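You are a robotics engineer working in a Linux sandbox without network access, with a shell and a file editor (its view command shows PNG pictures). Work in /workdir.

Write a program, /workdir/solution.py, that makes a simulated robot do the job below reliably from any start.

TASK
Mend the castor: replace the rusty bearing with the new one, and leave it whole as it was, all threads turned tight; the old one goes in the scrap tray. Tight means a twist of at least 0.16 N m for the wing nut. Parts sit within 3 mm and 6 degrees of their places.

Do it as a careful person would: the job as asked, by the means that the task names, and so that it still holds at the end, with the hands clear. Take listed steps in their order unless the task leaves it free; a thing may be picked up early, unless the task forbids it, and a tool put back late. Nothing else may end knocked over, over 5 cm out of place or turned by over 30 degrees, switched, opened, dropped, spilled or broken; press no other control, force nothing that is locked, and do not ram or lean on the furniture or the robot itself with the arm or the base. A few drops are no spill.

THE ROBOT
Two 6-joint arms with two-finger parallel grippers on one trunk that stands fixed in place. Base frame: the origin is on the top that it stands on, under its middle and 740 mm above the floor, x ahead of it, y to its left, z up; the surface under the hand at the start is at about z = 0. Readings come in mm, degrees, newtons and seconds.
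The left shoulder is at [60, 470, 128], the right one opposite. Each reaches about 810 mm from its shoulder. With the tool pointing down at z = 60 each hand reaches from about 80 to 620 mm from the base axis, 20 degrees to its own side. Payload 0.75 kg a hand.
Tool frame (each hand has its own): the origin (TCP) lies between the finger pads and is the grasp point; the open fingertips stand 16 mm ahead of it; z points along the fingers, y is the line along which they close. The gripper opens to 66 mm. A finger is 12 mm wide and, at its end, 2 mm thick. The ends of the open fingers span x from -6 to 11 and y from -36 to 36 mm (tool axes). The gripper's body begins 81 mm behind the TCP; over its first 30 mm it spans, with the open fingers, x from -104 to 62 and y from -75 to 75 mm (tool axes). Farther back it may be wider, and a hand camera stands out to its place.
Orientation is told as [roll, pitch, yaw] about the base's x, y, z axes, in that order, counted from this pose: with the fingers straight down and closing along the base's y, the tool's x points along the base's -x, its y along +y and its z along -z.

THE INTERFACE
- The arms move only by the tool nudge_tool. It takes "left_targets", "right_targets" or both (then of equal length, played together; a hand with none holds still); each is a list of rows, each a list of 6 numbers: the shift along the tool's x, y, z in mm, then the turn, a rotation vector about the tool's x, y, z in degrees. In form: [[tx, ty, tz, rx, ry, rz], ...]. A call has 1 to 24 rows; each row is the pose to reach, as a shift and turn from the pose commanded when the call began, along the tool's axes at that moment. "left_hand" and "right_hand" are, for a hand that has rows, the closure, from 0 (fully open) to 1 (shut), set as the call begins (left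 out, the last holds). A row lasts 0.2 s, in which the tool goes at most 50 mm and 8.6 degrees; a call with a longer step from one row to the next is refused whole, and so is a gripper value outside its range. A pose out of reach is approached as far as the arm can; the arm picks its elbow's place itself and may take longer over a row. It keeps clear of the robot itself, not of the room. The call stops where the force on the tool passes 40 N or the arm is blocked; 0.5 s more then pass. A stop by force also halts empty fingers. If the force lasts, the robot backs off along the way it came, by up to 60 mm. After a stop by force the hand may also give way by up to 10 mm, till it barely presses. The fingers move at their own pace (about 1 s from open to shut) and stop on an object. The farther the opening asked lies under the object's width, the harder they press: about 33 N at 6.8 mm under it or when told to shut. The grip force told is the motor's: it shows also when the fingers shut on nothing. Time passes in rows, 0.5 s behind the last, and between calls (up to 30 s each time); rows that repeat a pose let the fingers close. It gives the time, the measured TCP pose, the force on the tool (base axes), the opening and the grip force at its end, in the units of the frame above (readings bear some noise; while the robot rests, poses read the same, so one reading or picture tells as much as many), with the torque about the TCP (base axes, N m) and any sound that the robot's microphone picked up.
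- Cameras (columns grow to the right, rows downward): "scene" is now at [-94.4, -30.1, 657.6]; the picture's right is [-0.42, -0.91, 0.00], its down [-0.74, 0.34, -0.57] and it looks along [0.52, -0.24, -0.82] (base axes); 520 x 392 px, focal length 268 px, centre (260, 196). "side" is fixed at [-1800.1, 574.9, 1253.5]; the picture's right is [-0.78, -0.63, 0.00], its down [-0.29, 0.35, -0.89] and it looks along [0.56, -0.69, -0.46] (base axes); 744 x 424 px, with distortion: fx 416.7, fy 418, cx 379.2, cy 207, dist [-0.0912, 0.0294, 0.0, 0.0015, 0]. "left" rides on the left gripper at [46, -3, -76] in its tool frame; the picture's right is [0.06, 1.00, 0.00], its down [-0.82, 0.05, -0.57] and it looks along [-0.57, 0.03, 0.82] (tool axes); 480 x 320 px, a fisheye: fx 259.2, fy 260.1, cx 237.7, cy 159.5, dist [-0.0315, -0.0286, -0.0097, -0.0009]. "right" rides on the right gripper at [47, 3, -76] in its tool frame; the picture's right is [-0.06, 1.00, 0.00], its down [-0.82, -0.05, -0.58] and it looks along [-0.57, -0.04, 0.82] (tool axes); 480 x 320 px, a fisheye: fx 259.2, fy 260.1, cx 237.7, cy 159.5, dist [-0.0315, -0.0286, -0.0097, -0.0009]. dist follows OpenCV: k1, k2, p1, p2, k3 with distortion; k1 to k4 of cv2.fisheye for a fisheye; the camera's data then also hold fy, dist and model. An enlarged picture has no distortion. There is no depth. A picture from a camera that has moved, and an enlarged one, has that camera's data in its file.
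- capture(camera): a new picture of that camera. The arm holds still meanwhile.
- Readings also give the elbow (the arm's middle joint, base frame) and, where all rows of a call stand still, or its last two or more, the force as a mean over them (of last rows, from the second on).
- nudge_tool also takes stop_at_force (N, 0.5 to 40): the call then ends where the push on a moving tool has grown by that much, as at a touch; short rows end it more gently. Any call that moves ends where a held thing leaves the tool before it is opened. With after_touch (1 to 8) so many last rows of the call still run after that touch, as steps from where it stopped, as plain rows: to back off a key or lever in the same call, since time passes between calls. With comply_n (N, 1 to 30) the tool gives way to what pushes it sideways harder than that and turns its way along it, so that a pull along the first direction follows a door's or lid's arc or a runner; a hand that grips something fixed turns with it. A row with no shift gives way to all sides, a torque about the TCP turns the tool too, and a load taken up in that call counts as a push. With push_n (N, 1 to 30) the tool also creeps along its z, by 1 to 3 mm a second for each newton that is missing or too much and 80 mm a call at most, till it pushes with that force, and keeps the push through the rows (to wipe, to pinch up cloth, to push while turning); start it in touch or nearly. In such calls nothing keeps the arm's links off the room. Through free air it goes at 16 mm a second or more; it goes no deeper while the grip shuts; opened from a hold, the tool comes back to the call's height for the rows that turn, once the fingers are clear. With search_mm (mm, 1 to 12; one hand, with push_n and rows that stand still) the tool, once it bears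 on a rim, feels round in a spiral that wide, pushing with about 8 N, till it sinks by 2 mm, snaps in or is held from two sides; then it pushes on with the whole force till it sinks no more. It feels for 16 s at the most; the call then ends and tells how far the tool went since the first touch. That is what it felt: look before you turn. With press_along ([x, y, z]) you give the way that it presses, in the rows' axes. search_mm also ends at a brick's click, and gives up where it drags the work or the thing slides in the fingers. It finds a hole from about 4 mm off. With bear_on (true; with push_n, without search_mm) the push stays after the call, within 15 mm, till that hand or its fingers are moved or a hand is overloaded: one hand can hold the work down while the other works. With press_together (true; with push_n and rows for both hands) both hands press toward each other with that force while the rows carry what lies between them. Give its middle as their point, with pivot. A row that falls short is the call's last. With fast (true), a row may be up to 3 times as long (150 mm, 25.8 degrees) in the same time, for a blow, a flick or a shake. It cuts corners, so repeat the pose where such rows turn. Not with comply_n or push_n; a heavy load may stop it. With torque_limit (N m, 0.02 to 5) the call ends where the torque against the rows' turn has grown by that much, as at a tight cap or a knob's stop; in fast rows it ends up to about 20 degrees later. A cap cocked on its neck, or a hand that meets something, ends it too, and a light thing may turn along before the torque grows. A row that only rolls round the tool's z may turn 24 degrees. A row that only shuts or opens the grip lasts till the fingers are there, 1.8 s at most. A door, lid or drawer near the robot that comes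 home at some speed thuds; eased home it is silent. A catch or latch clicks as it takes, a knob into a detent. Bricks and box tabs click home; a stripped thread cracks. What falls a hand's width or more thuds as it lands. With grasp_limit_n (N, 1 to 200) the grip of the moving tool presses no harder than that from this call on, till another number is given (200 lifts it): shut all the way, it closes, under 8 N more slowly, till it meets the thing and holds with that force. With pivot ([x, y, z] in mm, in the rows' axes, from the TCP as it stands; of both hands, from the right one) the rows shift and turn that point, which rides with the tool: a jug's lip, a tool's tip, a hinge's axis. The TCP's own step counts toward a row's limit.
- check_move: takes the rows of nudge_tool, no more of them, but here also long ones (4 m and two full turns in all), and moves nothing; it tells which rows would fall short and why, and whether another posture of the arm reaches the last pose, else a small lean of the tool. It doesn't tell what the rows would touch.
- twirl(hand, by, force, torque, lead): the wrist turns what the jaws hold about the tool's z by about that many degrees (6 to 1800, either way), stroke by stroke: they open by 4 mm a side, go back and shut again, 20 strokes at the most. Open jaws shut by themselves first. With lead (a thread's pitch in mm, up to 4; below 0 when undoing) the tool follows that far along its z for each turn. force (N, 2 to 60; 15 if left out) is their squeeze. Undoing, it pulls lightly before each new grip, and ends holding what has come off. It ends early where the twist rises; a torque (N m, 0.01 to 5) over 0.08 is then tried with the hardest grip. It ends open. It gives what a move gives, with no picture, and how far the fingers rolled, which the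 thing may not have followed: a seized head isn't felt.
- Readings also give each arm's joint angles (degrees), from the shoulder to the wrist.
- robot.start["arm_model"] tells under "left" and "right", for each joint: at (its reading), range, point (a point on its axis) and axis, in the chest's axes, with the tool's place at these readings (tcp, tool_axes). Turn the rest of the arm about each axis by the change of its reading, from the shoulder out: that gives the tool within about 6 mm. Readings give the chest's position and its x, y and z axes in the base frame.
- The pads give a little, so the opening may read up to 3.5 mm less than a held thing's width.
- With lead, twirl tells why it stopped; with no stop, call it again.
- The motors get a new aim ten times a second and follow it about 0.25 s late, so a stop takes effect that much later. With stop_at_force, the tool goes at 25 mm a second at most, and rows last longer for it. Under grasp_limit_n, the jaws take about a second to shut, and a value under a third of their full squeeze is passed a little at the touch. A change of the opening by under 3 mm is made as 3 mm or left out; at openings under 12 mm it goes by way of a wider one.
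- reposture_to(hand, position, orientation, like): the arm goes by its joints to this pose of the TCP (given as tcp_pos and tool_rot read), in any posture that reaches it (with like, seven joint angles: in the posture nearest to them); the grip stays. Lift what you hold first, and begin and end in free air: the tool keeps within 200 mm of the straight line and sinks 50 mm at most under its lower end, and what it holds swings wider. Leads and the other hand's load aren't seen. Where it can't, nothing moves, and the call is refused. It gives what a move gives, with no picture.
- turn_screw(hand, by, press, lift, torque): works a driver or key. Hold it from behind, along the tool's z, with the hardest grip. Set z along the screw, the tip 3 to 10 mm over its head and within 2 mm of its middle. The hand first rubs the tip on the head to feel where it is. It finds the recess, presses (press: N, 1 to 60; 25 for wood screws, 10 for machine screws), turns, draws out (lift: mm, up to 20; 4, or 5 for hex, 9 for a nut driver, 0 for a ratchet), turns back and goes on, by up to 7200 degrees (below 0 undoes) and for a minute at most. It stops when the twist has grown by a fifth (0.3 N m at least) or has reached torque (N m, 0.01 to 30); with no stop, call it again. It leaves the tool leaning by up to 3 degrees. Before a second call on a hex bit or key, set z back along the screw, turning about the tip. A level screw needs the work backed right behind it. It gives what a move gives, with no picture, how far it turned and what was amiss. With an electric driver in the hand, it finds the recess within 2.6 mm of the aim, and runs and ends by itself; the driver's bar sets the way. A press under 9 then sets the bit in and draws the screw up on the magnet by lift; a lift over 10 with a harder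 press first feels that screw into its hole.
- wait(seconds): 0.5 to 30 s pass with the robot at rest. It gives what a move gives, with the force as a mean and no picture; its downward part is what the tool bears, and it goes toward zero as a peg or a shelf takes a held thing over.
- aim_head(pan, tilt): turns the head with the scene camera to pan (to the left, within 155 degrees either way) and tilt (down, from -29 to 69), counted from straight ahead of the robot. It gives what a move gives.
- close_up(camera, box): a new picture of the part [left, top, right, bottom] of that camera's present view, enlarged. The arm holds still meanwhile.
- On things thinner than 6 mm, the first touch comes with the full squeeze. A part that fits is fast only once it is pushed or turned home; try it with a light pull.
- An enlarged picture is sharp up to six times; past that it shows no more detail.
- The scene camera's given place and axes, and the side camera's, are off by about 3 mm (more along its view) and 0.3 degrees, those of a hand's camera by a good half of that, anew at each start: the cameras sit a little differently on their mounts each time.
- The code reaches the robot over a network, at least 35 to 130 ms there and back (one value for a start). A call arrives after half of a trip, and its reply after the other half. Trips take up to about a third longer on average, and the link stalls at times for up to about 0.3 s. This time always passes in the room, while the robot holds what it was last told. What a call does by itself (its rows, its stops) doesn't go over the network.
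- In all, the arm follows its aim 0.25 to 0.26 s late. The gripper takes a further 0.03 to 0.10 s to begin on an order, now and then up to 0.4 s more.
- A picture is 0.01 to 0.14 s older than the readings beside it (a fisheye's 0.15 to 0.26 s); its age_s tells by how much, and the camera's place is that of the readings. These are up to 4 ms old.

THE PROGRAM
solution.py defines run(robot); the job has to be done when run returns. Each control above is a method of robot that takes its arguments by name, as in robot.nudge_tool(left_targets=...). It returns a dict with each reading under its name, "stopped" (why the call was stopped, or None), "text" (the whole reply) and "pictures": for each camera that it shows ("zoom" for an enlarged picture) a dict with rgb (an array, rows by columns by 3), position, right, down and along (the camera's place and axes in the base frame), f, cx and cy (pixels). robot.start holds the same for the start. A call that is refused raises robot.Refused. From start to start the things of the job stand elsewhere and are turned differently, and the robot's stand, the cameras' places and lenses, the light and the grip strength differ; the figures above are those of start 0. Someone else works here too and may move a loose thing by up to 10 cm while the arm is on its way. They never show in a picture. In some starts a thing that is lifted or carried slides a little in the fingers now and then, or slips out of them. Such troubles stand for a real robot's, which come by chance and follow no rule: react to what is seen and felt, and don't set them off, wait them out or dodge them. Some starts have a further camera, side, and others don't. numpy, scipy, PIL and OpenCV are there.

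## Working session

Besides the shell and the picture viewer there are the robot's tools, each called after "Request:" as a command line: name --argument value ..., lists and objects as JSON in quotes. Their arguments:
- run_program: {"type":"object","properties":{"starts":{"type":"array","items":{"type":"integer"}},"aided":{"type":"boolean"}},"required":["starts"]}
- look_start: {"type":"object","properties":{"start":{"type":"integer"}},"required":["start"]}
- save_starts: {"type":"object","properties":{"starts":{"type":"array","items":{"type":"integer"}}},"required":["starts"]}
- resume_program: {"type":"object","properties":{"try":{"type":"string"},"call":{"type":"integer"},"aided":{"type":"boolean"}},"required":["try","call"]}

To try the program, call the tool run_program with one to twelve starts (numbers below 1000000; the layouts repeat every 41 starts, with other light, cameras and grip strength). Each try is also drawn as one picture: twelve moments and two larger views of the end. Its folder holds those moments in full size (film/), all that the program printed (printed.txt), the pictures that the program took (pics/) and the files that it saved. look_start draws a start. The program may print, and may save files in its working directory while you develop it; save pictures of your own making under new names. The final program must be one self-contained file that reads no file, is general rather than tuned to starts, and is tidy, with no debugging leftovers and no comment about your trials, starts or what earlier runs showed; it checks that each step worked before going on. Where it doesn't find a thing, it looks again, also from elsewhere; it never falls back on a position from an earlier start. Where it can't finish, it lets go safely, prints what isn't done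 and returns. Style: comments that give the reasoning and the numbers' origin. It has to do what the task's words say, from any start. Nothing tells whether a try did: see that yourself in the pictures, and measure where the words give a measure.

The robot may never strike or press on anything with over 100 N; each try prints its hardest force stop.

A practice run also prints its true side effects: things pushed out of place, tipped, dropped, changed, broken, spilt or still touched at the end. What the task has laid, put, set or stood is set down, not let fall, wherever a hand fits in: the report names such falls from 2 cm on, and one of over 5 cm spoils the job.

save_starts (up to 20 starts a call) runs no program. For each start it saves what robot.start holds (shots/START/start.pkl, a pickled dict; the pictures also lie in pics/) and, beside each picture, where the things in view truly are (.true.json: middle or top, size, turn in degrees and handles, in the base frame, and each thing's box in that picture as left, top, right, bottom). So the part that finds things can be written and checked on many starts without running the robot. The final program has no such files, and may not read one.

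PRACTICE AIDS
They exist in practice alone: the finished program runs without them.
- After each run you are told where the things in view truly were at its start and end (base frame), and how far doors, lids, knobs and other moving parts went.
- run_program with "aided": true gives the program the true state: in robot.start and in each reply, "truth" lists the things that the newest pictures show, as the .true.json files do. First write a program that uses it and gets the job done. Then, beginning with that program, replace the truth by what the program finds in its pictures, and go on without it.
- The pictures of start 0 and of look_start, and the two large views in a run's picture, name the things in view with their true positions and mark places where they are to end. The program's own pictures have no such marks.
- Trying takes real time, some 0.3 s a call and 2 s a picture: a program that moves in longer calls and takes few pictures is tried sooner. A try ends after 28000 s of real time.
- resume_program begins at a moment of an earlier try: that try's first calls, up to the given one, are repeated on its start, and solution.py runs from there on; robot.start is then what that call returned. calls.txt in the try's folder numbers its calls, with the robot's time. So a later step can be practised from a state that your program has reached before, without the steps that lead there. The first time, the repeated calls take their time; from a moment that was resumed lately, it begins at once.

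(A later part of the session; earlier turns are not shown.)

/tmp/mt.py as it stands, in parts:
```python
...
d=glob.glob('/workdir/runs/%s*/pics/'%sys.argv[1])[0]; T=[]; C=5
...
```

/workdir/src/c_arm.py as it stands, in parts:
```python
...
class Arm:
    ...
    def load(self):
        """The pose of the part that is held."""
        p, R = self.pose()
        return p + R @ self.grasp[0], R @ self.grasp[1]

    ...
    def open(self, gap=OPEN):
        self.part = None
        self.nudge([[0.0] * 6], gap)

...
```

Request:
run_program --starts '[350,351,352,353,354,355,356,357,358,359,360,361]'

```text
start 350: the program ran to its end; ended at 1178 s after 713 calls; force stops 0; side effects: none; picture: runs/084_start350/film.png
truly, at the start (base frame, mm): new bearing middle [251.0, -108.0, 5.0], turned -120.0 degrees; top race middle [350.0, 70.0, 141.0], turned -90.0 degrees; dust cover middle [350.0, 70.0, 151.0], turned -90.0 degrees; red bumper middle [350.0, 70.0, 168.0], turned -90.0 degrees; thick washer middle [350.0, 70.0, 190.0], turned -90.0 degrees; wing nut middle [350.0, 70.0, 206.0], turned -90.0 degrees; rusty bearing middle [350.0, 70.0, 133.0], turned -90.0 degrees; castor scrap top [330.0, -230.0, 4.0], turned -90.0 degrees; letter o tile middle [320.0, 515.0, 29.0], turned -90.0 degrees; rupee tile middle [235.0, 515.0, 29.0], turned -90.0 degrees; figure nine tile middle [320.0, 585.0, 29.0], turned -90.0 degrees; letter y tile middle [235.0, 585.0, 29.0], turned -90.0 degrees; figure one tile middle [405.0, 585.0, 29.0], turned -90.0 degrees; tile stand middle [320.0, 585.0, 8.0], turned -90.0 degrees; letter i tile middle [320.0, 655.0, 29.0], turned -90.0 degrees; letter p tile middle [235.0, 655.0, 29.0], turned -90.0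 degrees
truly, at the end (base frame, mm): top race middle [349.0, 70.0, 141.0], turned -91.0 degrees; dust cover middle [350.0, 69.0, 151.0], turned -63.0 degrees; red bumper middle [349.0, 71.0, 168.0], turned -93.0 degrees; thick washer middle [350.0, 70.0, 190.0], turned -89.0 degrees; wing nut middle [350.0, 70.0, 206.0], turned -52.0 degrees; rusty bearing middle [322.0, -232.0, 9.0], turned 179.0 degrees; castor scrap top [324.0, -230.0, 4.0], turned -90.0 degrees; rupee tile middle [235.0, 515.0, 29.0], turned -90.0 degrees; letter o tile middle [320.0, 515.0, 29.0], turned -90.0 degrees; letter y tile middle [235.0, 585.0, 29.0], turned -90.0 degrees; figure nine tile middle [320.0, 585.0, 29.0], turned -90.0 degrees; scrap tray middle [324.0, -230.0, 14.0], turned -90.0 degrees; tile stand middle [320.0, 585.0, 8.0], turned -90.0 degrees; figure one tile middle [405.0, 585.0, 29.0], turned -90.0 degrees; letter p tile middle [235.0, 655.0, 29.0], turned -90.0 degrees; letter i tile middle [320.0, 655.0, 29.0], turned -90.0 degrees
Putting the new bearing on the castor: the new bearing isn't where it lay
The castor is mended, and the rusty bearing lies in the scrap tray.

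start 351: the program ran to its end; ended at 1082 s after 706 calls; force stops 0; side effects: none; picture: runs/084_start351/film.png
truly, at the start (base frame, mm): new bearing middle [212.0, -82.0, 5.0], turned -143.0 degrees; top race middle [300.0, 70.0, 141.0], turned -90.0 degrees; dust cover middle [300.0, 70.0, 151.0], turned -90.0 degrees; red bumper middle [300.0, 70.0, 168.0], turned -90.0 degrees; thick washer middle [300.0, 70.0, 190.0], turned -90.0 degrees; wing nut middle [300.0, 70.0, 206.0], turned -90.0 degrees; rusty bearing middle [300.0, 70.0, 133.0], turned -90.0 degrees; castor scrap top [280.0, -230.0, 4.0], turned -90.0 degrees; letter o tile middle [270.0, 515.0, 29.0], turned -90.0 degrees; figure nine tile middle [270.0, 585.0, 29.0], turned -90.0 degrees; rupee tile middle [185.0, 515.0, 29.0], turned -90.0 degrees; figure one tile middle [355.0, 585.0, 29.0], turned -90.0 degrees; letter y tile middle [185.0, 585.0, 29.0], turned -90.0 degrees; tile stand middle [270.0, 585.0, 8.0], turned -90.0 degrees; valve ball middle [360.0, -650.0, 44.0], turned -90.0 degrees; letter i tile middle [270.0, 655.0, 29.0], turned -90.0 degrees
truly, at the end (base frame, mm): new bearing middle [300.0, 69.0, 133.0], turned -107.0 degrees; top race middle [300.0, 70.0, 141.0], turned -84.0 degrees; dust cover middle [299.0, 70.0, 151.0], turned -81.0 degrees; red bumper middle [299.0, 71.0, 168.0], turned -90.0 degrees; thick washer middle [300.0, 71.0, 190.0], turned -96.0 degrees; wing nut middle [300.0, 70.0, 206.0], turned 120.0 degrees; rusty bearing middle [276.0, -230.0, 9.0], turned 143.0 degrees; castor scrap top [278.0, -230.0, 4.0], turned -90.0 degrees; letter o tile middle [270.0, 515.0, 29.0], turned -90.0 degrees; rupee tile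 middle [185.0, 515.0, 29.0], turned -90.0 degrees; scrap tray middle [278.0, -230.0, 14.0], turned -90.0 degrees; figure nine tile middle [270.0, 585.0, 29.0], turned -90.0 degrees; letter y tile middle [185.0, 585.0, 29.0], turned -90.0 degrees; figure one tile middle [355.0, 585.0, 29.0], turned -90.0 degrees; tile stand middle [270.0, 585.0, 8.0], turned -90.0 degrees; leaflet middle [515.0, -271.0, 133.0], turned -94.0 degrees
The castor is mended, and the rusty bearing lies in the scrap tray.

start 352: the program ran to its end; ended at 1138 s after 718 calls; force stops 0; side effects: none; picture: runs/084_start352/film.png
truly, at the start (base frame, mm): new bearing middle [213.0, 66.0, 5.0], turned -55.0 degrees; top race middle [350.0, 70.0, 141.0], turned -90.0 degrees; dust cover middle [350.0, 70.0, 151.0], turned -90.0 degrees; red bumper middle [350.0, 70.0, 168.0], turned -90.0 degrees; thick washer middle [350.0, 70.0, 190.0], turned -90.0 degrees; wing nut middle [350.0, 70.0, 206.0], turned -90.0 degrees; rusty bearing middle [350.0, 70.0, 133.0], turned -90.0 degrees; castor scrap top [330.0, -230.0, 4.0], turned -90.0 degrees; valve ball middle [410.0, -650.0, 44.0], turned -90.0 degrees; green pump head middle [277.0, -660.0, 14.0], turned -90.0 degrees; leaflet middle [535.0, -288.0, 133.0], turned -93.0 degrees; pump spring middle [410.0, -705.0, 34.0], turned -90.0 degrees; scrap tray middle [330.0, -230.0, 14.0], turned -90.0 degrees; screw collar middle [290.0, -745.0, 14.0], turned -90.0 degrees; draining block middle [410.0, -735.0, 20.0], turned -90.0 degrees; pump plunger middle [410.0, -760.0, 41.0], turned -90.0 degrees
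truly, at the end (base frame, mm): new bearing middle [350.0, 69.0, 133.0], turned -35.0 degrees; top race middle [349.0, 70.0, 141.0], turned -93.0 degrees; dust cover middle [350.0, 71.0, 151.0], turned -92.0 degrees; red bumper middle [351.0, 71.0, 168.0], turned -92.0 degrees; thick washer middle [350.0, 71.0, 190.0], turned -87.0 degrees; wing nut middle [350.0, 70.0, 206.0], turned 127.0 degrees; rusty bearing middle [329.0, -231.0, 9.0], turned 148.0 degrees; castor scrap top [330.0, -230.0, 4.0], turned -90.0 degrees; rupee tile middle [235.0, 515.0, 29.0], turned -90.0 degrees; letter o tile middle [320.0, 515.0, 29.0], turned -90.0 degrees; scrap tray middle [330.0, -230.0, 14.0], turned -90.0 degrees; letter y tile middle [235.0, 585.0, 29.0], turned -90.0 degrees; figure nine tile middle [320.0, 585.0, 29.0], turned -90.0 degrees; leaflet middle [535.0, -288.0, 133.0], turned -93.0 degrees; tile stand middle [320.0, 585.0, 8.0], turned -90.0 degrees; figure one tile middle [405.0, 585.0, 29.0], turned -90.0 degrees
Putting the rusty bearing in the scrap tray: the rusty bearing has moved
The castor is mended, and the rusty bearing lies in the scrap tray.

start 353: the program ran to its end; ended at 1155 s after 707 calls; force stops 1, the hardest at 46 N; side effects: none; picture: runs/084_start353/film.png
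truly, at the start (base frame, mm): new bearing middle [224.0, 113.0, 5.0], turned 144.0 degrees; top race middle [350.0, 70.0, 141.0], turned -90.0 degrees; dust cover middle [350.0, 70.0, 151.0], turned -90.0 degrees; steel sleeve middle [350.0, 70.0, 172.0], turned -90.0 degrees; red bumper middle [350.0, 70.0, 168.0], turned -90.0 degrees; thick washer middle [350.0, 70.0, 190.0], turned -90.0 degrees; wing nut middle [350.0, 70.0, 206.0], turned -90.0 degrees; rusty bearing middle [350.0, 70.0, 133.0], turned -90.0 degrees; castor scrap top [196.0, -149.0, 4.0], turned -92.0 degrees; letter o tile middle [320.0, 515.0, 29.0], turned -90.0 degrees; rupee tile middle [235.0, 515.0, 29.0], turned -90.0 degrees; figure nine tile middle [320.0, 585.0, 29.0], turned -90.0 degrees; letter y tile middle [235.0, 585.0, 29.0], turned -90.0 degrees; figure one tile middle [405.0, 585.0, 29.0], turned -90.0 degrees; tile stand middle [320.0, 585.0, 8.0], turned -90.0 degrees; letter i tile middle [320.0, 655.0, 29.0], turned -90.0 degrees
truly, at the end (base frame, mm): new bearing middle [350.0, 69.0, 133.0], turned 155.0 degrees; top race middle [350.0, 71.0, 141.0], turned -94.0 degrees; dust cover middle [350.0, 70.0, 151.0], turned -69.0 degrees; steel sleeve middle [350.0, 70.0, 172.0], turned -78.0 degrees; red bumper middle [351.0, 69.0, 168.0], turned -84.0 degrees; thick washer middle [349.0, 70.0, 190.0], turned -92.0 degrees; wing nut middle [350.0, 70.0, 206.0], turned 134.0 degrees; rusty bearing middle [194.0, -153.0, 9.0], turned 175.0 degrees; castor scrap top [191.0, -146.0, 4.0], turned -93.0 degrees; rupee tile middle [235.0, 515.0, 29.0], turned -90.0 degrees; letter o tile middle [320.0, 515.0, 29.0], turned -90.0 degrees; letter y tile middle [235.0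, 585.0, 29.0], turned -90.0 degrees; figure nine tile middle [320.0, 585.0, 29.0], turned -90.0 degrees; leaflet middle [512.0, -315.0, 133.0], turned -109.0 degrees; tile stand middle [320.0, 585.0, 8.0], turned -90.0 degrees; figure one tile middle [405.0, 585.0, 29.0], turned -90.0 degrees
Putting the rusty bearing in the scrap tray: stopped in row 3 (left hand): the force on the tool passed its limit at 46 N (the readings are from after the stop); the commanded pose is now the measured one
Putting the rusty bearing in the scrap tray: the rusty bearing has left the fingers
Putting the red bumper on the castor: the red bumper has left the fingers
The castor is mended, and the rusty bearing lies in the scrap tray.

start 354: the program ran to its end; ended at 1205 s after 733 calls; force stops 0; side effects: none; picture: runs/084_start354/film.png
truly, at the start (base frame, mm): new bearing middle [206.0, 17.0, 5.0], turned 40.0 degrees; top race middle [350.0, 70.0, 141.0], turned -90.0 degrees; dust cover middle [350.0, 70.0, 151.0], turned -90.0 degrees; steel sleeve middle [350.0, 70.0, 172.0], turned -90.0 degrees; red bumper middle [350.0, 70.0, 168.0], turned -90.0 degrees; thick washer middle [350.0, 70.0, 190.0], turned -90.0 degrees; wing nut middle [350.0, 70.0, 206.0], turned -90.0 degrees; rusty bearing middle [350.0, 70.0, 133.0], turned -90.0 degrees; castor scrap top [330.0, -230.0, 4.0], turned -90.0 degrees; letter o tile middle [320.0, 515.0, 29.0], turned -90.0 degrees; rupee tile middle [235.0, 515.0, 29.0], turned -90.0 degrees; figure nine tile middle [320.0, 585.0, 29.0], turned -90.0 degrees; letter y tile middle [235.0, 585.0, 29.0], turned -90.0 degrees; figure one tile middle [405.0, 585.0, 29.0], turned -90.0 degrees; tile stand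 middle [320.0, 585.0, 8.0], turned -90.0 degrees; letter i tile middle [320.0, 655.0, 29.0], turned -90.0 degrees
truly, at the end (base frame, mm): new bearing middle [350.0, 69.0, 133.0], turned 52.0 degrees; top race middle [350.0, 70.0, 141.0], turned -93.0 degrees; dust cover middle [350.0, 70.0, 151.0], turned -65.0 degrees; steel sleeve middle [349.0, 70.0, 172.0], turned -76.0 degrees; red bumper middle [349.0, 71.0, 168.0], turned -91.0 degrees; thick washer middle [350.0, 71.0, 190.0], turned -89.0 degrees; wing nut middle [350.0, 70.0, 206.0], turned 125.0 degrees; rusty bearing middle [331.0, -229.0, 9.0], turned 164.0 degrees; castor scrap top [336.0, -230.0, 4.0], turned -90.0 degrees; rupee tile middle [235.0, 515.0, 29.0], turned -90.0 degrees; letter o tile middle [320.0, 515.0, 29.0], turned -90.0 degrees; letter y tile middle [235.0, 585.0, 29.0], turned -90.0 degrees; scrap tray middle [336.0, -230.0, 14.0], turned -90.0 degrees; figure nine tile middle [320.0, 585.0, 29.0], turned -90.0 degrees; tile stand middle [320.0, 585.0, 8.0], turned -90.0 degrees; figure one tile middle [405.0, 585.0, 29.0], turned -90.0 degrees
Putting the new bearing on the castor: the new bearing isn't under the hand
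The castor is mended, and the rusty bearing lies in the scrap tray.

start 355: the program ran to its end; ended at 1171 s after 735 calls; force stops 0; side effects: none; picture: runs/084_start355/film.png
truly, at the start (base frame, mm): new bearing middle [264.0, -86.0, 5.0], turned -34.0 degrees; top race middle [350.0, 20.0, 141.0], turned -90.0 degrees; dust cover middle [350.0, 20.0, 151.0], turned -90.0 degrees; steel sleeve middle [350.0, 20.0, 172.0], turned -90.0 degrees; red bumper middle [350.0, 20.0, 168.0], turned -90.0 degrees; thick washer middle [350.0, 20.0, 190.0], turned -90.0 degrees; wing nut middle [350.0, 20.0, 206.0], turned -90.0 degrees; rusty bearing middle [350.0, 20.0, 133.0], turned -90.0 degrees; castor scrap top [216.0, -242.0, 4.0], turned -173.0 degrees; letter o tile middle [320.0, 465.0, 29.0], turned -90.0 degrees; rupee tile middle [235.0, 465.0, 29.0], turned -90.0 degrees; figure nine tile middle [320.0, 535.0, 29.0], turned -90.0 degrees; letter y tile middle [235.0, 535.0, 29.0], turned -90.0 degrees; figure one tile middle [405.0, 535.0, 29.0], turned -90.0 degrees; letter i tile middle [320.0, 605.0, 29.0], turned -90.0 degrees; tile stand middle [320.0, 535.0, 8.0], turned -90.0 degrees
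truly, at the end (base frame, mm): new bearing middle [350.0, 19.0, 133.0], turned -73.0 degrees; top race middle [350.0, 21.0, 141.0], turned -92.0 degrees; dust cover middle [350.0, 20.0, 151.0], turned -85.0 degrees; steel sleeve middle [350.0, 21.0, 172.0], turned -81.0 degrees; red bumper middle [350.0, 21.0, 168.0], turned -92.0 degrees; thick washer middle [350.0, 20.0, 190.0], turned -96.0 degrees; wing nut middle [350.0, 20.0, 206.0], turned 118.0 degrees; rusty bearing middle [216.0, -244.0, 9.0], turned 112.0 degrees; castor scrap top [216.0, -242.0, 4.0], turned -173.0 degrees; rupee tile middle [235.0, 465.0, 29.0], turned -90.0 degrees; letter o tile middle [320.0, 465.0, 29.0], turned -90.0 degrees; letter y tile middle [235.0, 535.0, 29.0], turned -90.0 degrees; figure nine tile middle [320.0, 535.0, 29.0], turned -90.0 degrees; scrap tray middle [216.0, -242.0, 14.0], turned -173.0 degrees; tile stand middle [320.0, 535.0, 8.0], turned -90.0 degrees; figure one tile middle [405.0, 535.0, 29.0], turned -90.0 degrees
The castor is mended, and the rusty bearing lies in the scrap tray.

start 356: the program ran to its end; ended at 1243 s after 772 calls; force stops 0; side effects: none; picture: runs/084_start356/film.png
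truly, at the start (base frame, mm): new bearing middle [295.0, -66.0, 5.0], turned 89.0 degrees; top race middle [400.0, 70.0, 141.0], turned -90.0 degrees; dust cover middle [400.0, 70.0, 151.0], turned -90.0 degrees; steel sleeve middle [400.0, 70.0, 172.0], turned -90.0 degrees; red bumper middle [400.0, 70.0, 168.0], turned -90.0 degrees; thick washer middle [400.0, 70.0, 190.0], turned -90.0 degrees; wing nut middle [400.0, 70.0, 206.0], turned -90.0 degrees; rusty bearing middle [400.0, 70.0, 133.0], turned -90.0 degrees; castor scrap top [380.0, -230.0, 4.0], turned -90.0 degrees; rupee tile middle [285.0, 515.0, 29.0], turned -90.0 degrees; letter o tile middle [370.0, 515.0, 29.0], turned -90.0 degrees; letter y tile middle [285.0, 585.0, 29.0], turned -90.0 degrees; figure nine tile middle [370.0, 585.0, 29.0], turned -90.0 degrees; tile stand middle [370.0, 585.0, 8.0], turned -90.0 degrees; letter p tile middle [285.0, 655.0, 29.0], turned -90.0 degrees; figure one tile middle [455.0, 585.0, 29.0], turned -90.0 degrees
truly, at the end (base frame, mm): new bearing middle [400.0, 69.0, 133.0], turned 115.0 degrees; top race middle [400.0, 70.0, 141.0], turned -92.0 degrees; dust cover middle [400.0, 71.0, 151.0], turned -70.0 degrees; steel sleeve middle [400.0, 70.0, 172.0], turned -70.0 degrees; red bumper middle [399.0, 70.0, 168.0], turned -92.0 degrees; thick washer middle [400.0, 70.0, 190.0], turned -83.0 degrees; wing nut middle [400.0, 70.0, 206.0], turned 132.0 degrees; rusty bearing middle [368.0, -214.0, 9.0], turned 156.0 degrees; castor scrap top [373.0, -229.0, 4.0], turned -89.0 degrees; rupee tile middle [285.0, 515.0, 29.0], turned -90.0 degrees; letter o tile middle [370.0, 515.0, 29.0], turned -90.0 degrees; letter y tile middle [285.0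, 585.0, 29.0], turned -90.0 degrees; scrap tray middle [373.0, -229.0, 14.0], turned -89.0 degrees; figure nine tile middle [370.0, 585.0, 29.0], turned -90.0 degrees; tile stand middle [370.0, 585.0, 8.0], turned -90.0 degrees; letter p tile middle [285.0, 655.0, 29.0], turned -90.0 degrees
Putting the steel sleeve aside: the steel sleeve isn't where it lay
Putting the top race aside: the top race has left the fingers
Putting the rusty bearing in the scrap tray: the rusty bearing has moved
Putting the new bearing on the castor: the new bearing has left the fingers
The castor is mended, and the rusty bearing lies in the scrap tray.

start 357: the program ran to its end; ended at 1086 s after 672 calls; force stops 1, the hardest at 40 N; side effects: none; picture: runs/084_start357/film.png
truly, at the start (base frame, mm): new bearing middle [170.0, -83.0, 5.0], turned -152.0 degrees; top race middle [300.0, 20.0, 141.0], turned -90.0 degrees; dust cover middle [300.0, 20.0, 151.0], turned -90.0 degrees; steel sleeve middle [300.0, 20.0, 172.0], turned -90.0 degrees; red bumper middle [300.0, 20.0, 168.0], turned -90.0 degrees; thick washer middle [300.0, 20.0, 190.0], turned -90.0 degrees; wing nut middle [300.0, 20.0, 206.0], turned -90.0 degrees; rusty bearing middle [300.0, 20.0, 133.0], turned -90.0 degrees; castor scrap top [280.0, -280.0, 4.0], turned -90.0 degrees; letter o tile middle [270.0, 465.0, 29.0], turned -90.0 degrees; figure nine tile middle [270.0, 535.0, 29.0], turned -90.0 degrees; figure one tile middle [355.0, 535.0, 29.0], turned -90.0 degrees; rupee tile middle [185.0, 465.0, 29.0], turned -90.0 degrees; letter y tile middle [185.0, 535.0, 29.0], turned -90.0 degrees; letter i tile middle [270.0, 605.0, 29.0], turned -90.0 degrees; tile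 stand middle [270.0, 535.0, 8.0], turned -90.0 degrees
truly, at the end (base frame, mm): new bearing middle [300.0, 19.0, 133.0], turned -132.0 degrees; top race middle [300.0, 21.0, 141.0], turned -91.0 degrees; dust cover middle [300.0, 21.0, 151.0], turned -91.0 degrees; steel sleeve middle [300.0, 19.0, 172.0], turned -82.0 degrees; red bumper middle [300.0, 19.0, 168.0], turned -91.0 degrees; thick washer middle [300.0, 21.0, 190.0], turned -95.0 degrees; wing nut middle [300.0, 20.0, 206.0], turned 120.0 degrees; rusty bearing middle [280.0, -282.0, 9.0], turned 114.0 degrees; castor scrap top [280.0, -280.0, 4.0], turned -90.0 degrees; letter o tile middle [270.0, 465.0, 29.0], turned -90.0 degrees; rupee tile middle [185.0, 465.0, 29.0], turned -90.0 degrees; scrap tray middle [280.0, -280.0, 14.0], turned -90.0 degrees; figure nine tile middle [270.0, 535.0, 29.0], turned -90.0 degrees; letter y tile middle [185.0, 535.0, 29.0], turned -90.0 degrees; figure one tile middle [355.0, 535.0, 29.0], turned -90.0 degrees; tile stand middle [270.0, 535.0, 8.0], turned -90.0 degrees
Putting the new bearing on the castor: stopped in row 13 (left hand): the force on the tool passed its limit at 40 N (the readings are from after the stop); the commanded pose is now the measured one
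The castor is mended, and the rusty bearing lies in the scrap tray.

start 358: the program ran to its end; ended at 1042 s after 649 calls; force stops 0; side effects: none; picture: runs/084_start358/film.png
truly, at the start (base frame, mm): new bearing middle [496.0, 33.0, 5.0], turned 175.0 degrees; top race middle [350.0, 70.0, 141.0], turned -90.0 degrees; dust cover middle [350.0, 70.0, 151.0], turned -90.0 degrees; steel sleeve middle [350.0, 70.0, 172.0], turned -90.0 degrees; red bumper middle [350.0, 70.0, 168.0], turned -90.0 degrees; thick washer middle [350.0, 70.0, 190.0], turned -90.0 degrees; wing nut middle [350.0, 70.0, 206.0], turned -90.0 degrees; rusty bearing middle [350.0, 70.0, 133.0], turned -90.0 degrees; castor scrap top [218.0, -66.0, 4.0], turned 42.0 degrees; letter o tile middle [320.0, 515.0, 29.0], turned -90.0 degrees; rupee tile middle [235.0, 515.0, 29.0], turned -90.0 degrees; figure nine tile middle [320.0, 585.0, 29.0], turned -90.0 degrees; letter y tile middle [235.0, 585.0, 29.0], turned -90.0 degrees; figure one tile middle [405.0, 585.0, 29.0], turned -90.0 degrees; tile stand middle [320.0, 585.0, 8.0], turned -90.0 degrees; letter i tile middle [320.0, 655.0, 29.0], turned -90.0 degrees
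truly, at the end (base frame, mm): new bearing middle [350.0, 69.0, 133.0], turned 168.0 degrees; top race middle [350.0, 71.0, 141.0], turned -89.0 degrees; dust cover middle [349.0, 70.0, 151.0], turned -68.0 degrees; steel sleeve middle [349.0, 70.0, 172.0], turned -77.0 degrees; red bumper middle [348.0, 70.0, 168.0], turned -91.0 degrees; thick washer middle [350.0, 71.0, 190.0], turned -90.0 degrees; wing nut middle [350.0, 70.0, 206.0], turned -55.0 degrees; rusty bearing middle [220.0, -67.0, 9.0], turned 152.0 degrees; castor scrap top [223.0, -67.0, 4.0], turned 42.0 degrees; rupee tile middle [235.0, 515.0, 29.0], turned -90.0 degrees; letter o tile middle [320.0, 515.0, 29.0], turned -90.0 degrees; letter y tile middle [235.0, 585.0, 29.0], turned -90.0 degrees; figure nine tile middle [320.0, 585.0, 29.0], turned -90.0 degrees; tile stand middle [320.0, 585.0, 8.0], turned -90.0 degrees; leaflet middle [531.0, -303.0, 133.0], turned -109.0 degrees; figure one tile middle [405.0, 585.0, 29.0], turned -90.0 degrees
The castor is mended, and the rusty bearing lies in the scrap tray.

start 359: the program ran to its end; ended at 1194 s after 753 calls; force stops 0; side effects: none; picture: runs/084_start359/film.png
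truly, at the start (base frame, mm): new bearing middle [436.0, 76.0, 5.0], turned 11.0 degrees; top race middle [350.0, 70.0, 141.0], turned -90.0 degrees; dust cover middle [350.0, 70.0, 151.0], turned -90.0 degrees; steel sleeve middle [350.0, 70.0, 172.0], turned -90.0 degrees; red bumper middle [350.0, 70.0, 168.0], turned -90.0 degrees; thick washer middle [350.0, 70.0, 190.0], turned -90.0 degrees; wing nut middle [350.0, 70.0, 206.0], turned -90.0 degrees; rusty bearing middle [350.0, 70.0, 133.0], turned -90.0 degrees; castor scrap top [290.0, -212.0, 4.0], turned 103.0 degrees; letter o tile middle [320.0, 515.0, 29.0], turned -90.0 degrees; rupee tile middle [235.0, 515.0, 29.0], turned -90.0 degrees; figure nine tile middle [320.0, 585.0, 29.0], turned -90.0 degrees; letter y tile middle [235.0, 585.0, 29.0], turned -90.0 degrees; figure one tile middle [405.0, 585.0, 29.0], turned -90.0 degrees; tile stand middle [320.0, 585.0, 8.0], turned -90.0 degrees; letter i tile middle [320.0, 655.0, 29.0], turned -90.0 degrees
truly, at the end (base frame, mm): new bearing middle [351.0, 70.0, 133.0], turned 144.0 degrees; top race middle [350.0, 70.0, 141.0], turned -96.0 degrees; dust cover middle [351.0, 69.0, 151.0], turned -92.0 degrees; red bumper middle [351.0, 71.0, 168.0], turned -96.0 degrees; thick washer middle [349.0, 70.0, 190.0], turned -89.0 degrees; wing nut middle [350.0, 70.0, 206.0], turned 123.0 degrees; rusty bearing middle [294.0, -206.0, 9.0], turned 179.0 degrees; castor scrap top [286.0, -208.0, 4.0], turned 103.0 degrees; rupee tile middle [235.0, 515.0, 29.0], turned -90.0 degrees; letter o tile middle [320.0, 515.0, 29.0], turned -90.0 degrees; scrap tray middle [286.0, -208.0, 14.0], turned 103.0 degrees; letter y tile middle [235.0, 585.0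, 29.0], turned -90.0 degrees; figure nine tile middle [320.0, 585.0, 29.0], turned -90.0 degrees; leaflet middle [529.0, -262.0, 133.0], turned -82.0 degrees; tile stand middle [320.0, 585.0, 8.0], turned -90.0 degrees; figure one tile middle [405.0, 585.0, 29.0], turned -90.0 degrees
Putting the new bearing on the castor: the new bearing has turned in the fingers
The castor is mended, and the rusty bearing lies in the scrap tray.

start 360: the program ran to its end; ended at 1110 s after 713 calls; force stops 0; side effects: none; picture: runs/084_start360/film.png
truly, at the start (base frame, mm): new bearing middle [273.0, -2.0, 5.0], turned 10.0 degrees; top race middle [400.0, 70.0, 141.0], turned -90.0 degrees; dust cover middle [400.0, 70.0, 151.0], turned -90.0 degrees; red bumper middle [400.0, 70.0, 168.0], turned -90.0 degrees; thick washer middle [400.0, 70.0, 190.0], turned -90.0 degrees; wing nut middle [400.0, 70.0, 206.0], turned -90.0 degrees; rusty bearing middle [400.0, 70.0, 133.0], turned -90.0 degrees; castor scrap top [262.0, -145.0, 4.0], turned 1.0 degrees; rupee tile middle [285.0, 515.0, 29.0], turned -90.0 degrees; letter o tile middle [370.0, 515.0, 29.0], turned -90.0 degrees; letter y tile middle [285.0, 585.0, 29.0], turned -90.0 degrees; figure nine tile middle [370.0, 585.0, 29.0], turned -90.0 degrees; tile stand middle [370.0, 585.0, 8.0], turned -90.0 degrees; letter p tile middle [285.0, 655.0, 29.0], turned -90.0 degrees; figure one tile middle [455.0, 585.0, 29.0], turned -90.0 degrees; letter i tile middle [370.0, 655.0, 29.0], turned -90.0 degrees
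truly, at the end (base frame, mm): new bearing middle [400.0, 69.0, 133.0], turned 26.0 degrees; dust cover middle [400.0, 70.0, 151.0], turned -95.0 degrees; red bumper middle [399.0, 71.0, 168.0], turned -91.0 degrees; thick washer middle [399.0, 70.0, 190.0], turned -89.0 degrees; wing nut middle [400.0, 70.0, 206.0], turned 126.0 degrees; rusty bearing middle [265.0, -145.0, 9.0], turned -179.0 degrees; castor scrap top [267.0, -144.0, 4.0], turned 2.0 degrees; rupee tile middle [285.0, 515.0, 29.0], turned -90.0 degrees; letter o tile middle [370.0, 515.0, 29.0], turned -90.0 degrees; letter y tile middle [285.0, 585.0, 29.0], turned -90.0 degrees; figure nine tile middle [370.0, 585.0, 29.0], turned -90.0 degrees; scrap tray middle [267.0, -144.0, 14.0], turned 2.0 degrees; tile stand middle [370.0, 585.0, 8.0], turned -90.0 degrees; letter p tile middle [285.0, 655.0, 29.0], turned -90.0 degrees; figure one tile middle [455.0, 585.0, 29.0], turned -90.0 degrees; letter i tile middle [370.0, 655.0, 29.0], turned -90.0 degrees
The castor is mended, and the rusty bearing lies in the scrap tray.

start 361: the program ran to its end; ended at 421 s after 256 calls; force stops 0; side effects: none; picture: runs/084_start361/film.png
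truly, at the start (base frame, mm): new bearing middle [217.0, -128.0, 5.0], turned 154.0 degrees; top race middle [350.0, -30.0, 141.0], turned -90.0 degrees; dust cover middle [350.0, -30.0, 151.0], turned -90.0 degrees; red bumper middle [350.0, -30.0, 168.0], turned -90.0 degrees; thick washer middle [350.0, -30.0, 190.0], turned -90.0 degrees; wing nut middle [350.0, -30.0, 206.0], turned -90.0 degrees; rusty bearing middle [350.0, -30.0, 133.0], turned -90.0 degrees; castor scrap top [280.0, -271.0, 4.0], turned -34.0 degrees; figure nine tile middle [320.0, 485.0, 29.0], turned -90.0 degrees; letter o tile middle [320.0, 415.0, 29.0], turned -90.0 degrees; letter y tile middle [235.0, 485.0, 29.0], turned -90.0 degrees; letter i tile middle [320.0, 555.0, 29.0], turned -90.0 degrees; rupee tile middle [235.0, 415.0, 29.0], turned -90.0 degrees; figure one tile middle [405.0, 485.0, 29.0], turned -90.0 degrees; letter p tile middle [235.0, 555.0, 29.0], turned -90.0 degrees; tile stand middle [320.0, 485.0, 8.0], turned -90.0 degrees
truly, at the end (base frame, mm): new bearing middle [217.0, -128.0, 5.0], turned 154.0 degrees; top race middle [350.0, -30.0, 141.0], turned -102.0 degrees; dust cover middle [350.0, -30.0, 151.0], turned -104.0 degrees; steel sleeve middle [350.0, -30.0, 172.0], turned -100.0 degrees; red bumper middle [397.0, -401.0, 11.0], turned -92.0 degrees; thick washer middle [77.0, -115.0, 3.0], turned -58.0 degrees; wing nut middle [137.0, -21.0, 12.0], turned 102.0 degrees; rusty bearing middle [350.0, -30.0, 133.0], turned -90.0 degrees; castor scrap top [280.0, -271.0, 4.0], turned -34.0 degrees; rupee tile middle [235.0, 415.0, 29.0], turned -90.0 degrees; letter o tile middle [320.0, 415.0, 29.0], turned -90.0 degrees; letter y tile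 middle [235.0, 485.0, 29.0], turned -90.0 degrees; figure nine tile middle [320.0, 485.0, 29.0], turned -90.0 degrees; scrap tray middle [280.0, -271.0, 14.0], turned -34.0 degrees; tile stand middle [320.0, 485.0, 8.0], turned -90.0 degrees; letter p tile middle [235.0, 555.0, 29.0], turned -90.0 degrees
Putting the wing nut aside: the wing nut has left the fingers
Putting the steel sleeve aside: a straight move would lead out of reach
Putting the steel sleeve aside: a straight move would lead out of reach
Putting the steel sleeve aside: a straight move would lead out of reach
Putting the steel sleeve aside: a straight move would lead out of reach
Putting the steel sleeve aside: a straight move would lead out of reach
Putting the steel sleeve aside: a straight move would lead out of reach
Putting the steel sleeve aside: a straight move would lead out of reach
Putting the steel sleeve aside: a straight move would lead out of reach
Putting the steel sleeve aside: a straight move would lead out of reach
Putting the steel sleeve aside: a straight move would lead out of reach
Putting the steel sleeve aside: a straight move would lead out of reach
Putting the steel sleeve aside: a straight move would lead out of reach
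Putting the steel sleeve aside: a straight move would lead out of reach
Putting the steel sleeve aside: a straight move would lead out of reach
Giving up: Putting the steel sleeve aside: a straight move would lead out of reach.
Not done: putting the steel sleeve aside
Not done: putting the dust cover aside
Not done: putting the top race aside
Not done: putting the rusty bearing in the scrap tray
Not done: putting the new bearing on the castor
Not done: putting the top race on the castor
Not done: putting the dust cover on the castor
Not done: putting the steel sleeve on the castor
Not done: putting the red bumper on the castor
Not done: putting the thick washer on the castor
Not done: putting the wing nut on the castor
Not done: tightening the wing nut
```

```bash
cd /workdir; ls runs/084_start361; sed -n 170,260p runs/084_start361/calls.txt | cut -c1-160 | head -100; ls runs/084_start361/pics | tail -30
```

```text
calls.txt
film
film.png
pics
printed.txt
solution.py
170 269.9 s nudge_tool
171 271.3 s nudge_tool
172 271.4 s close_up
173 272.8 s nudge_tool
174 274.0 s nudge_tool
175 275.1 s nudge_tool
176 276.3 s nudge_tool
177 277.5 s nudge_tool
178 278.9 s nudge_tool
179 280.2 s nudge_tool
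180 280.3 s close_up
181 282.0 s nudge_tool
182 285.7 s nudge_tool
183 288.0 s nudge_tool
184 288.1 s close_up
185 290.1 s nudge_tool
186 292.3 s nudge_tool
187 294.6 s nudge_tool
188 296.0 s nudge_tool
189 298.1 s nudge_tool
190 299.7 s nudge_tool
191 299.8 s close_up
192 301.9 s nudge_tool
193 305.9 s nudge_tool
194 307.3 s nudge_tool
195 307.3 s close_up
196 309.7 s nudge_tool
197 311.1 s nudge_tool
198 311.1 s close_up
199 312.6 s nudge_tool
200 313.7 s nudge_tool
201 314.9 s nudge_tool
202 316.3 s nudge_tool
203 317.5 s nudge_tool
204 318.9 s nudge_tool
205 320.4 s nudge_tool
206 320.5 s close_up
207 322.6 s nudge_tool
208 325.5 s nudge_tool
209 329.9 s nudge_tool
210 332.7 s nudge_tool
211 332.8 s close_up
212 334.6 s nudge_tool
213 336.8 s nudge_tool
214 338.2 s nudge_tool
215 340.4 s nudge_tool
216 341.1 s nudge_tool
217 341.2 s close_up
218 344.6 s nudge_tool
219 349.0 s nudge_tool
220 351.6 s nudge_tool
221 352.9 s nudge_tool
222 353.0 s close_up
223 355.3 s nudge_tool
224 356.7 s nudge_tool
225 356.7 s close_up
226 358.2 s nudge_tool
227 359.4 s nudge_tool
228 360.8 s nudge_tool
229 362.2 s nudge_tool
230 362.2 s close_up
231 365.1 s nudge_tool
232 365.2 s close_up
233 368.1 s nudge_tool
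234 368.2 s close_up
235 369.5 s nudge_tool
236 372.3 s nudge_tool
237 372.3 s close_up
238 373.6 s nudge_tool
239 376.5 s nudge_tool
240 376.6 s close_up
241 379.5 s nudge_tool
242 379.5 s close_up
243 380.8 s nudge_tool
244 381.9 s nudge_tool
245 382.0 s close_up
246 384.9 s nudge_tool
247 385.0 s close_up
248 390.5 s nudge_tool
249 395.9 s nudge_tool
250 401.3 s nudge_tool
251 406.7 s nudge_tool
252 412.1 s nudge_tool
253 413.9 s nudge_tool
254 414.6 s nudge_tool
255 416.6 s nudge_tool
256 421.0 s nudge_tool
230_zoom.json
230_zoom.png
233_zoom.json
233_zoom.png
242_zoom.json
242_zoom.png
248_zoom.json
248_zoom.png
254_zoom.json
254_zoom.png
260_zoom.json
260_zoom.png
263_zoom.json
263_zoom.png
268_zoom.json
268_zoom.png
270_zoom.json
270_zoom.png
272_zoom.json
272_zoom.png
276_zoom.json
276_zoom.png
279_zoom.json
279_zoom.png
281_zoom.json
281_zoom.png
284_zoom.json
284_zoom.png
286_zoom.json
286_zoom.png
```

View /workdir/runs/084_start361/film.png

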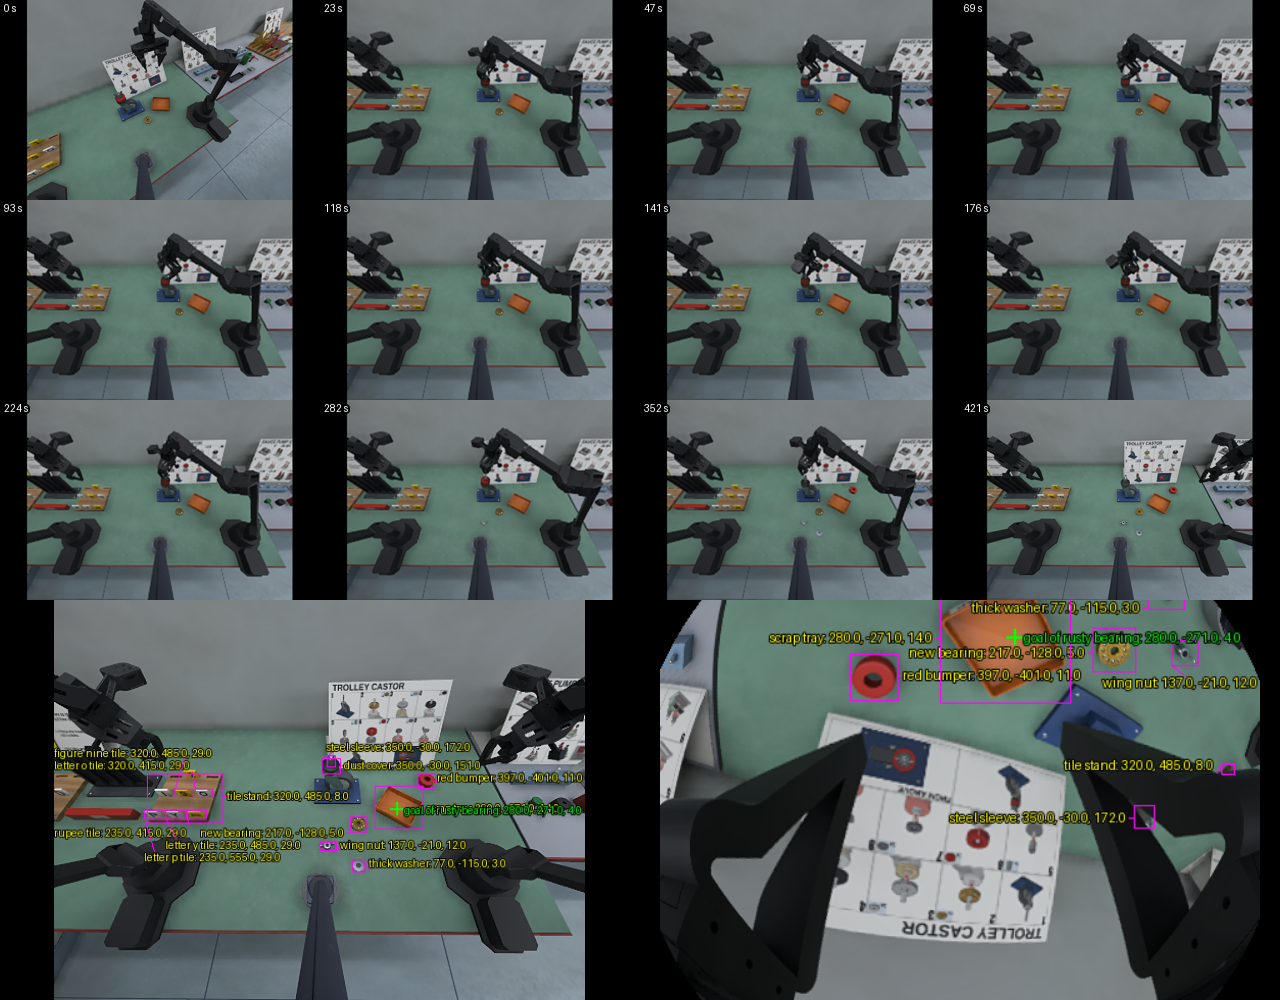

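```bash
cd /workdir; cat /tmp/mt.py; python /tmp/mt.py 084_start361 260 263 268 270 272 276 279 281 284 286; for n in 260 263 268 270 272 276 279 281 284 286; do python -c "
import json;d=json.load(open('runs/084_start361/pics/${n}_zoom.json'));import numpy as np;print($n,np.round(d['position'],1),np.round(d['along'],2))"; done
```

```text
import cv2,numpy as np,sys,glob
d=glob.glob('/workdir/runs/%s*/pics/'%sys.argv[1])[0]; T=[]; C=5
for n in sys.argv[2:]:
    im=cv2.imread(glob.glob(d+n+'_*.png')[0]); im=cv2.resize(im,(256,256)); cv2.putText(im,n,(4,16),0,.5,(0,255,255),1); T.append(im)
T+= [T[0]*0]*(-len(T)%C)
cv2.imwrite('/tmp/a.png',np.vstack([np.hstack(T[i:i+C]) for i in range(0,len(T),C)]))
260 [311.4 -78.2 321.8] [ 0.46  0.6  -0.65]
263 [311.5 -81.  270.2] [ 0.47  0.6  -0.65]
268 [310.4 -81.6 262.7] [ 0.47  0.6  -0.64]
270 [312.  -81.5 261. ] [ 0.46  0.6  -0.65]
272 [310.3 -82.5 263.3] [ 0.48  0.61 -0.63]
276 [311.5 -80.8 272. ] [ 0.46  0.6  -0.65]
279 [311.8 -80.5 281.8] [ 0.47  0.61 -0.64]
281 [312.9 -79.8 277.5] [ 0.46  0.6  -0.65]
284 [321.4 -64.7 305.8] [ 0.39  0.47 -0.79]
286 [321.7 -63.9 302.4] [ 0.38  0.47 -0.8 ]
```

View /tmp/a.png

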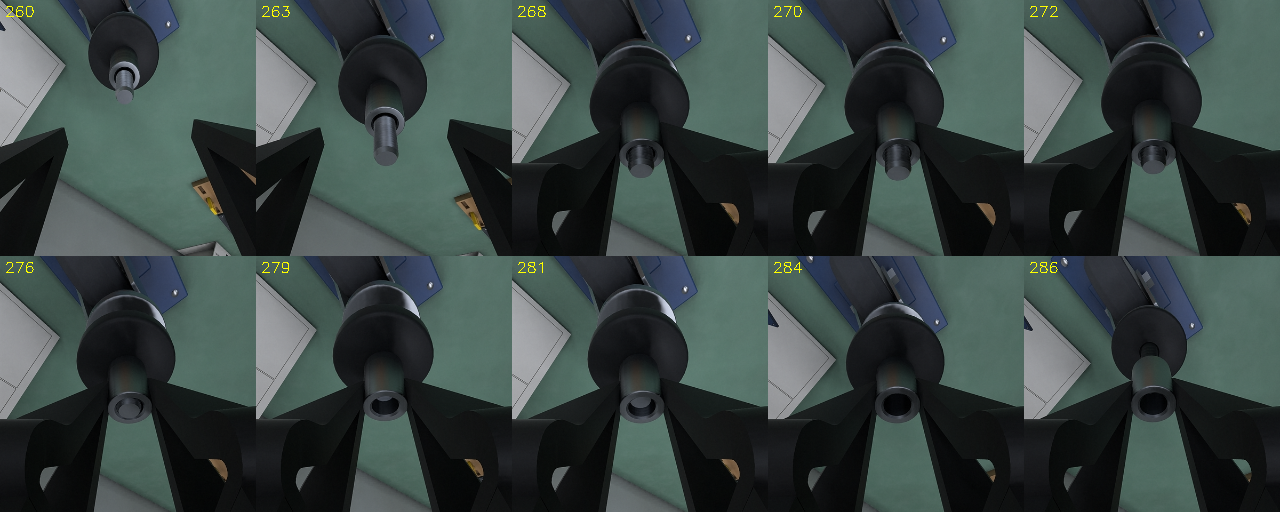

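```bash
cd /workdir; for s in 353 357; do python - $s <<'E'
import sys,glob,json,numpy as np,re
d='runs/084_start%s/'%sys.argv[1]
print(d)
o=[]
for f in sorted(glob.glob(d+'pics/*.json')):
    j=json.load(open(f)); n=f.split('/')[-1][:-5]
    o.append('%s(%d,%d,%d)'%(n.replace('_zoom','z').replace('_scene','s'),*j['position']))
print(' '.join(o[45:100]))
E
done
```

```text
runs/084_start353/
250z(309,117,323) 253z(310,117,240) 263z(308,118,236) 267z(86,148,149) 274z(81,150,137) 277z(312,119,324) 280z(308,116,229) 294z(408,335,146) 301z(409,337,133) 304z(305,116,324) 310z(276,65,203) 335z(308,118,320) 336z(308,119,321) 342z(273,66,246) 361_left(195,-84,136) 370z(199,-75,92) 372z(194,163,140) 375z(192,171,92) 385z(310,122,320) 391z(304,123,295) 396z(305,122,293) 400z(305,123,273) 408z(305,124,267) 411z(305,124,295) 413z(319,102,310) 430z(317,106,263) 433z(410,335,137) 435z(410,336,94) 445z(303,117,319) 450z(305,121,299) 455z(306,122,294) 460z(306,121,294) 470z(306,120,241) 473z(86,151,140) 475z(84,152,95) 486z(307,119,321) 491z(307,120,297) 501z(306,121,249) 504z(126,71,151) 506z(122,70,116) 513z(307,120,332) 518z(310,116,309) 527z(308,118,277) 530z(306,328,143) 533z(307,331,106) 543s(-91,0,653) 544z(-91,0,653) 546s(-100,-34,653) 548s(-100,34,653) 550_left(452,306,293) 552_left(378,385,293) 553z(378,385,293) 555z(314,328,144) 557z(310,330,108) 565z(311,118,325)
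runs/084_start357/
242z(266,73,241) 251z(265,74,235) 255z(77,165,150) 261z(74,166,137) 266z(266,71,324) 269z(267,71,226) 280z(267,71,227) 284z(357,286,147) 290z(360,292,139) 294z(264,69,319) 300z(226,13,200) 323z(152,80,135) 331z(148,82,115) 336z(182,-403,377) 339z(167,-39,136) 343z(167,-35,96) 351_right(261,-343,156) 357z(258,-345,142) 362z(150,-25,133) 365z(154,-23,91) 376z(272,77,323) 381z(268,70,297) 385z(266,74,281) 392z(265,76,278) 395z(265,76,306) 398z(276,53,310) 411z(275,55,310) 432z(272,61,262) 435z(360,289,140) 437z(361,291,94) 448z(261,69,321) 453z(268,71,298) 462z(266,73,240) 465z(77,165,141) 468z(76,167,95) 478z(268,71,318) 483z(266,71,298) 487z(266,71,296) 497z(265,73,250) 500z(279,267,155) 502z(281,269,119) 513z(268,71,332) 518z(266,71,310) 527z(265,74,274) 530z(351,199,143) 532z(352,200,106) 542z(263,72,327) 547z(265,75,300) 554z(264,77,274) 556z(265,76,274) 564z(262,75,265) 567z(153,145,139) 569z(152,146,89) 577z(267,71,319) 580z(263,75,294)
```

```bash
cd /workdir; python /tmp/mt.py 084_start353 304 310 335 336 342; cp /tmp/a.png /tmp/a1.png; python /tmp/mt.py 084_start357 385 392 395 398 411; python -c "
import cv2,numpy as np; cv2.imwrite('/tmp/a.png',np.vstack([cv2.imread('/tmp/a1.png'),cv2.imread('/tmp/a.png')]))"; python - <<'E'
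import glob
for s,a,b in((353,304,342),(357,392,432)):
    L=[l.split() for l in open('/workdir/runs/084_start%d/calls.txt'%s)]
    pics=sorted(glob.glob('/workdir/runs/084_start%d/pics/*.json'%s))
    P=[i for i,l in enumerate(L) if l[3] in('capture','close_up')]
    N=[int(p.split('/')[-1].split('_')[0]) for p in pics]; N=[n for n in N if n>0]
    i,j=P[N.index(a)],P[N.index(b)]
    print(s,' '.join('%s:%s%.1f'%(L[k][0],L[k][3][0],float(L[k][1])-float(L[k-1][1])) for k in range(i,j+1)))
E
```

```text
353 263:c0.1 264:n1.8 265:n1.6 266:n1.7 267:n1.6 268:n1.6 269:c0.1 270:n1.2 271:n1.2 272:n1.6 273:n1.2 274:n1.2 275:n1.2 276:n1.7 277:n1.4 278:n3.4 279:n3.4 280:n3.4 281:n3.4 282:n1.1 283:n1.3 284:n3.4 285:n3.5 286:n3.4 287:n3.4 288:n3.0 289:n1.8 290:n1.2 291:n1.8 292:c0.1 293:c1.4 294:n1.7 295:n1.6 296:n1.6 297:n1.6 298:c0.1
357 346:c0.1 347:n1.0 348:n2.0 349:c0.1 350:n1.6 351:n1.4 352:c0.1 353:n1.2 354:n1.2 355:n3.4 356:n3.5 357:n3.4 358:n3.4 359:n3.1 360:n1.2 361:n0.7 362:n1.6 363:n1.6 364:c0.1 365:n1.2 366:n1.2 367:n1.3 368:n3.3 369:n3.4 370:n3.4 371:n3.4 372:n3.4 373:n3.3 374:n3.4 375:n3.4 376:n3.0 377:n2.6 378:n1.8 379:n1.7 380:n1.0 381:n1.1 382:n1.2 383:n2.0 384:c0.1
```

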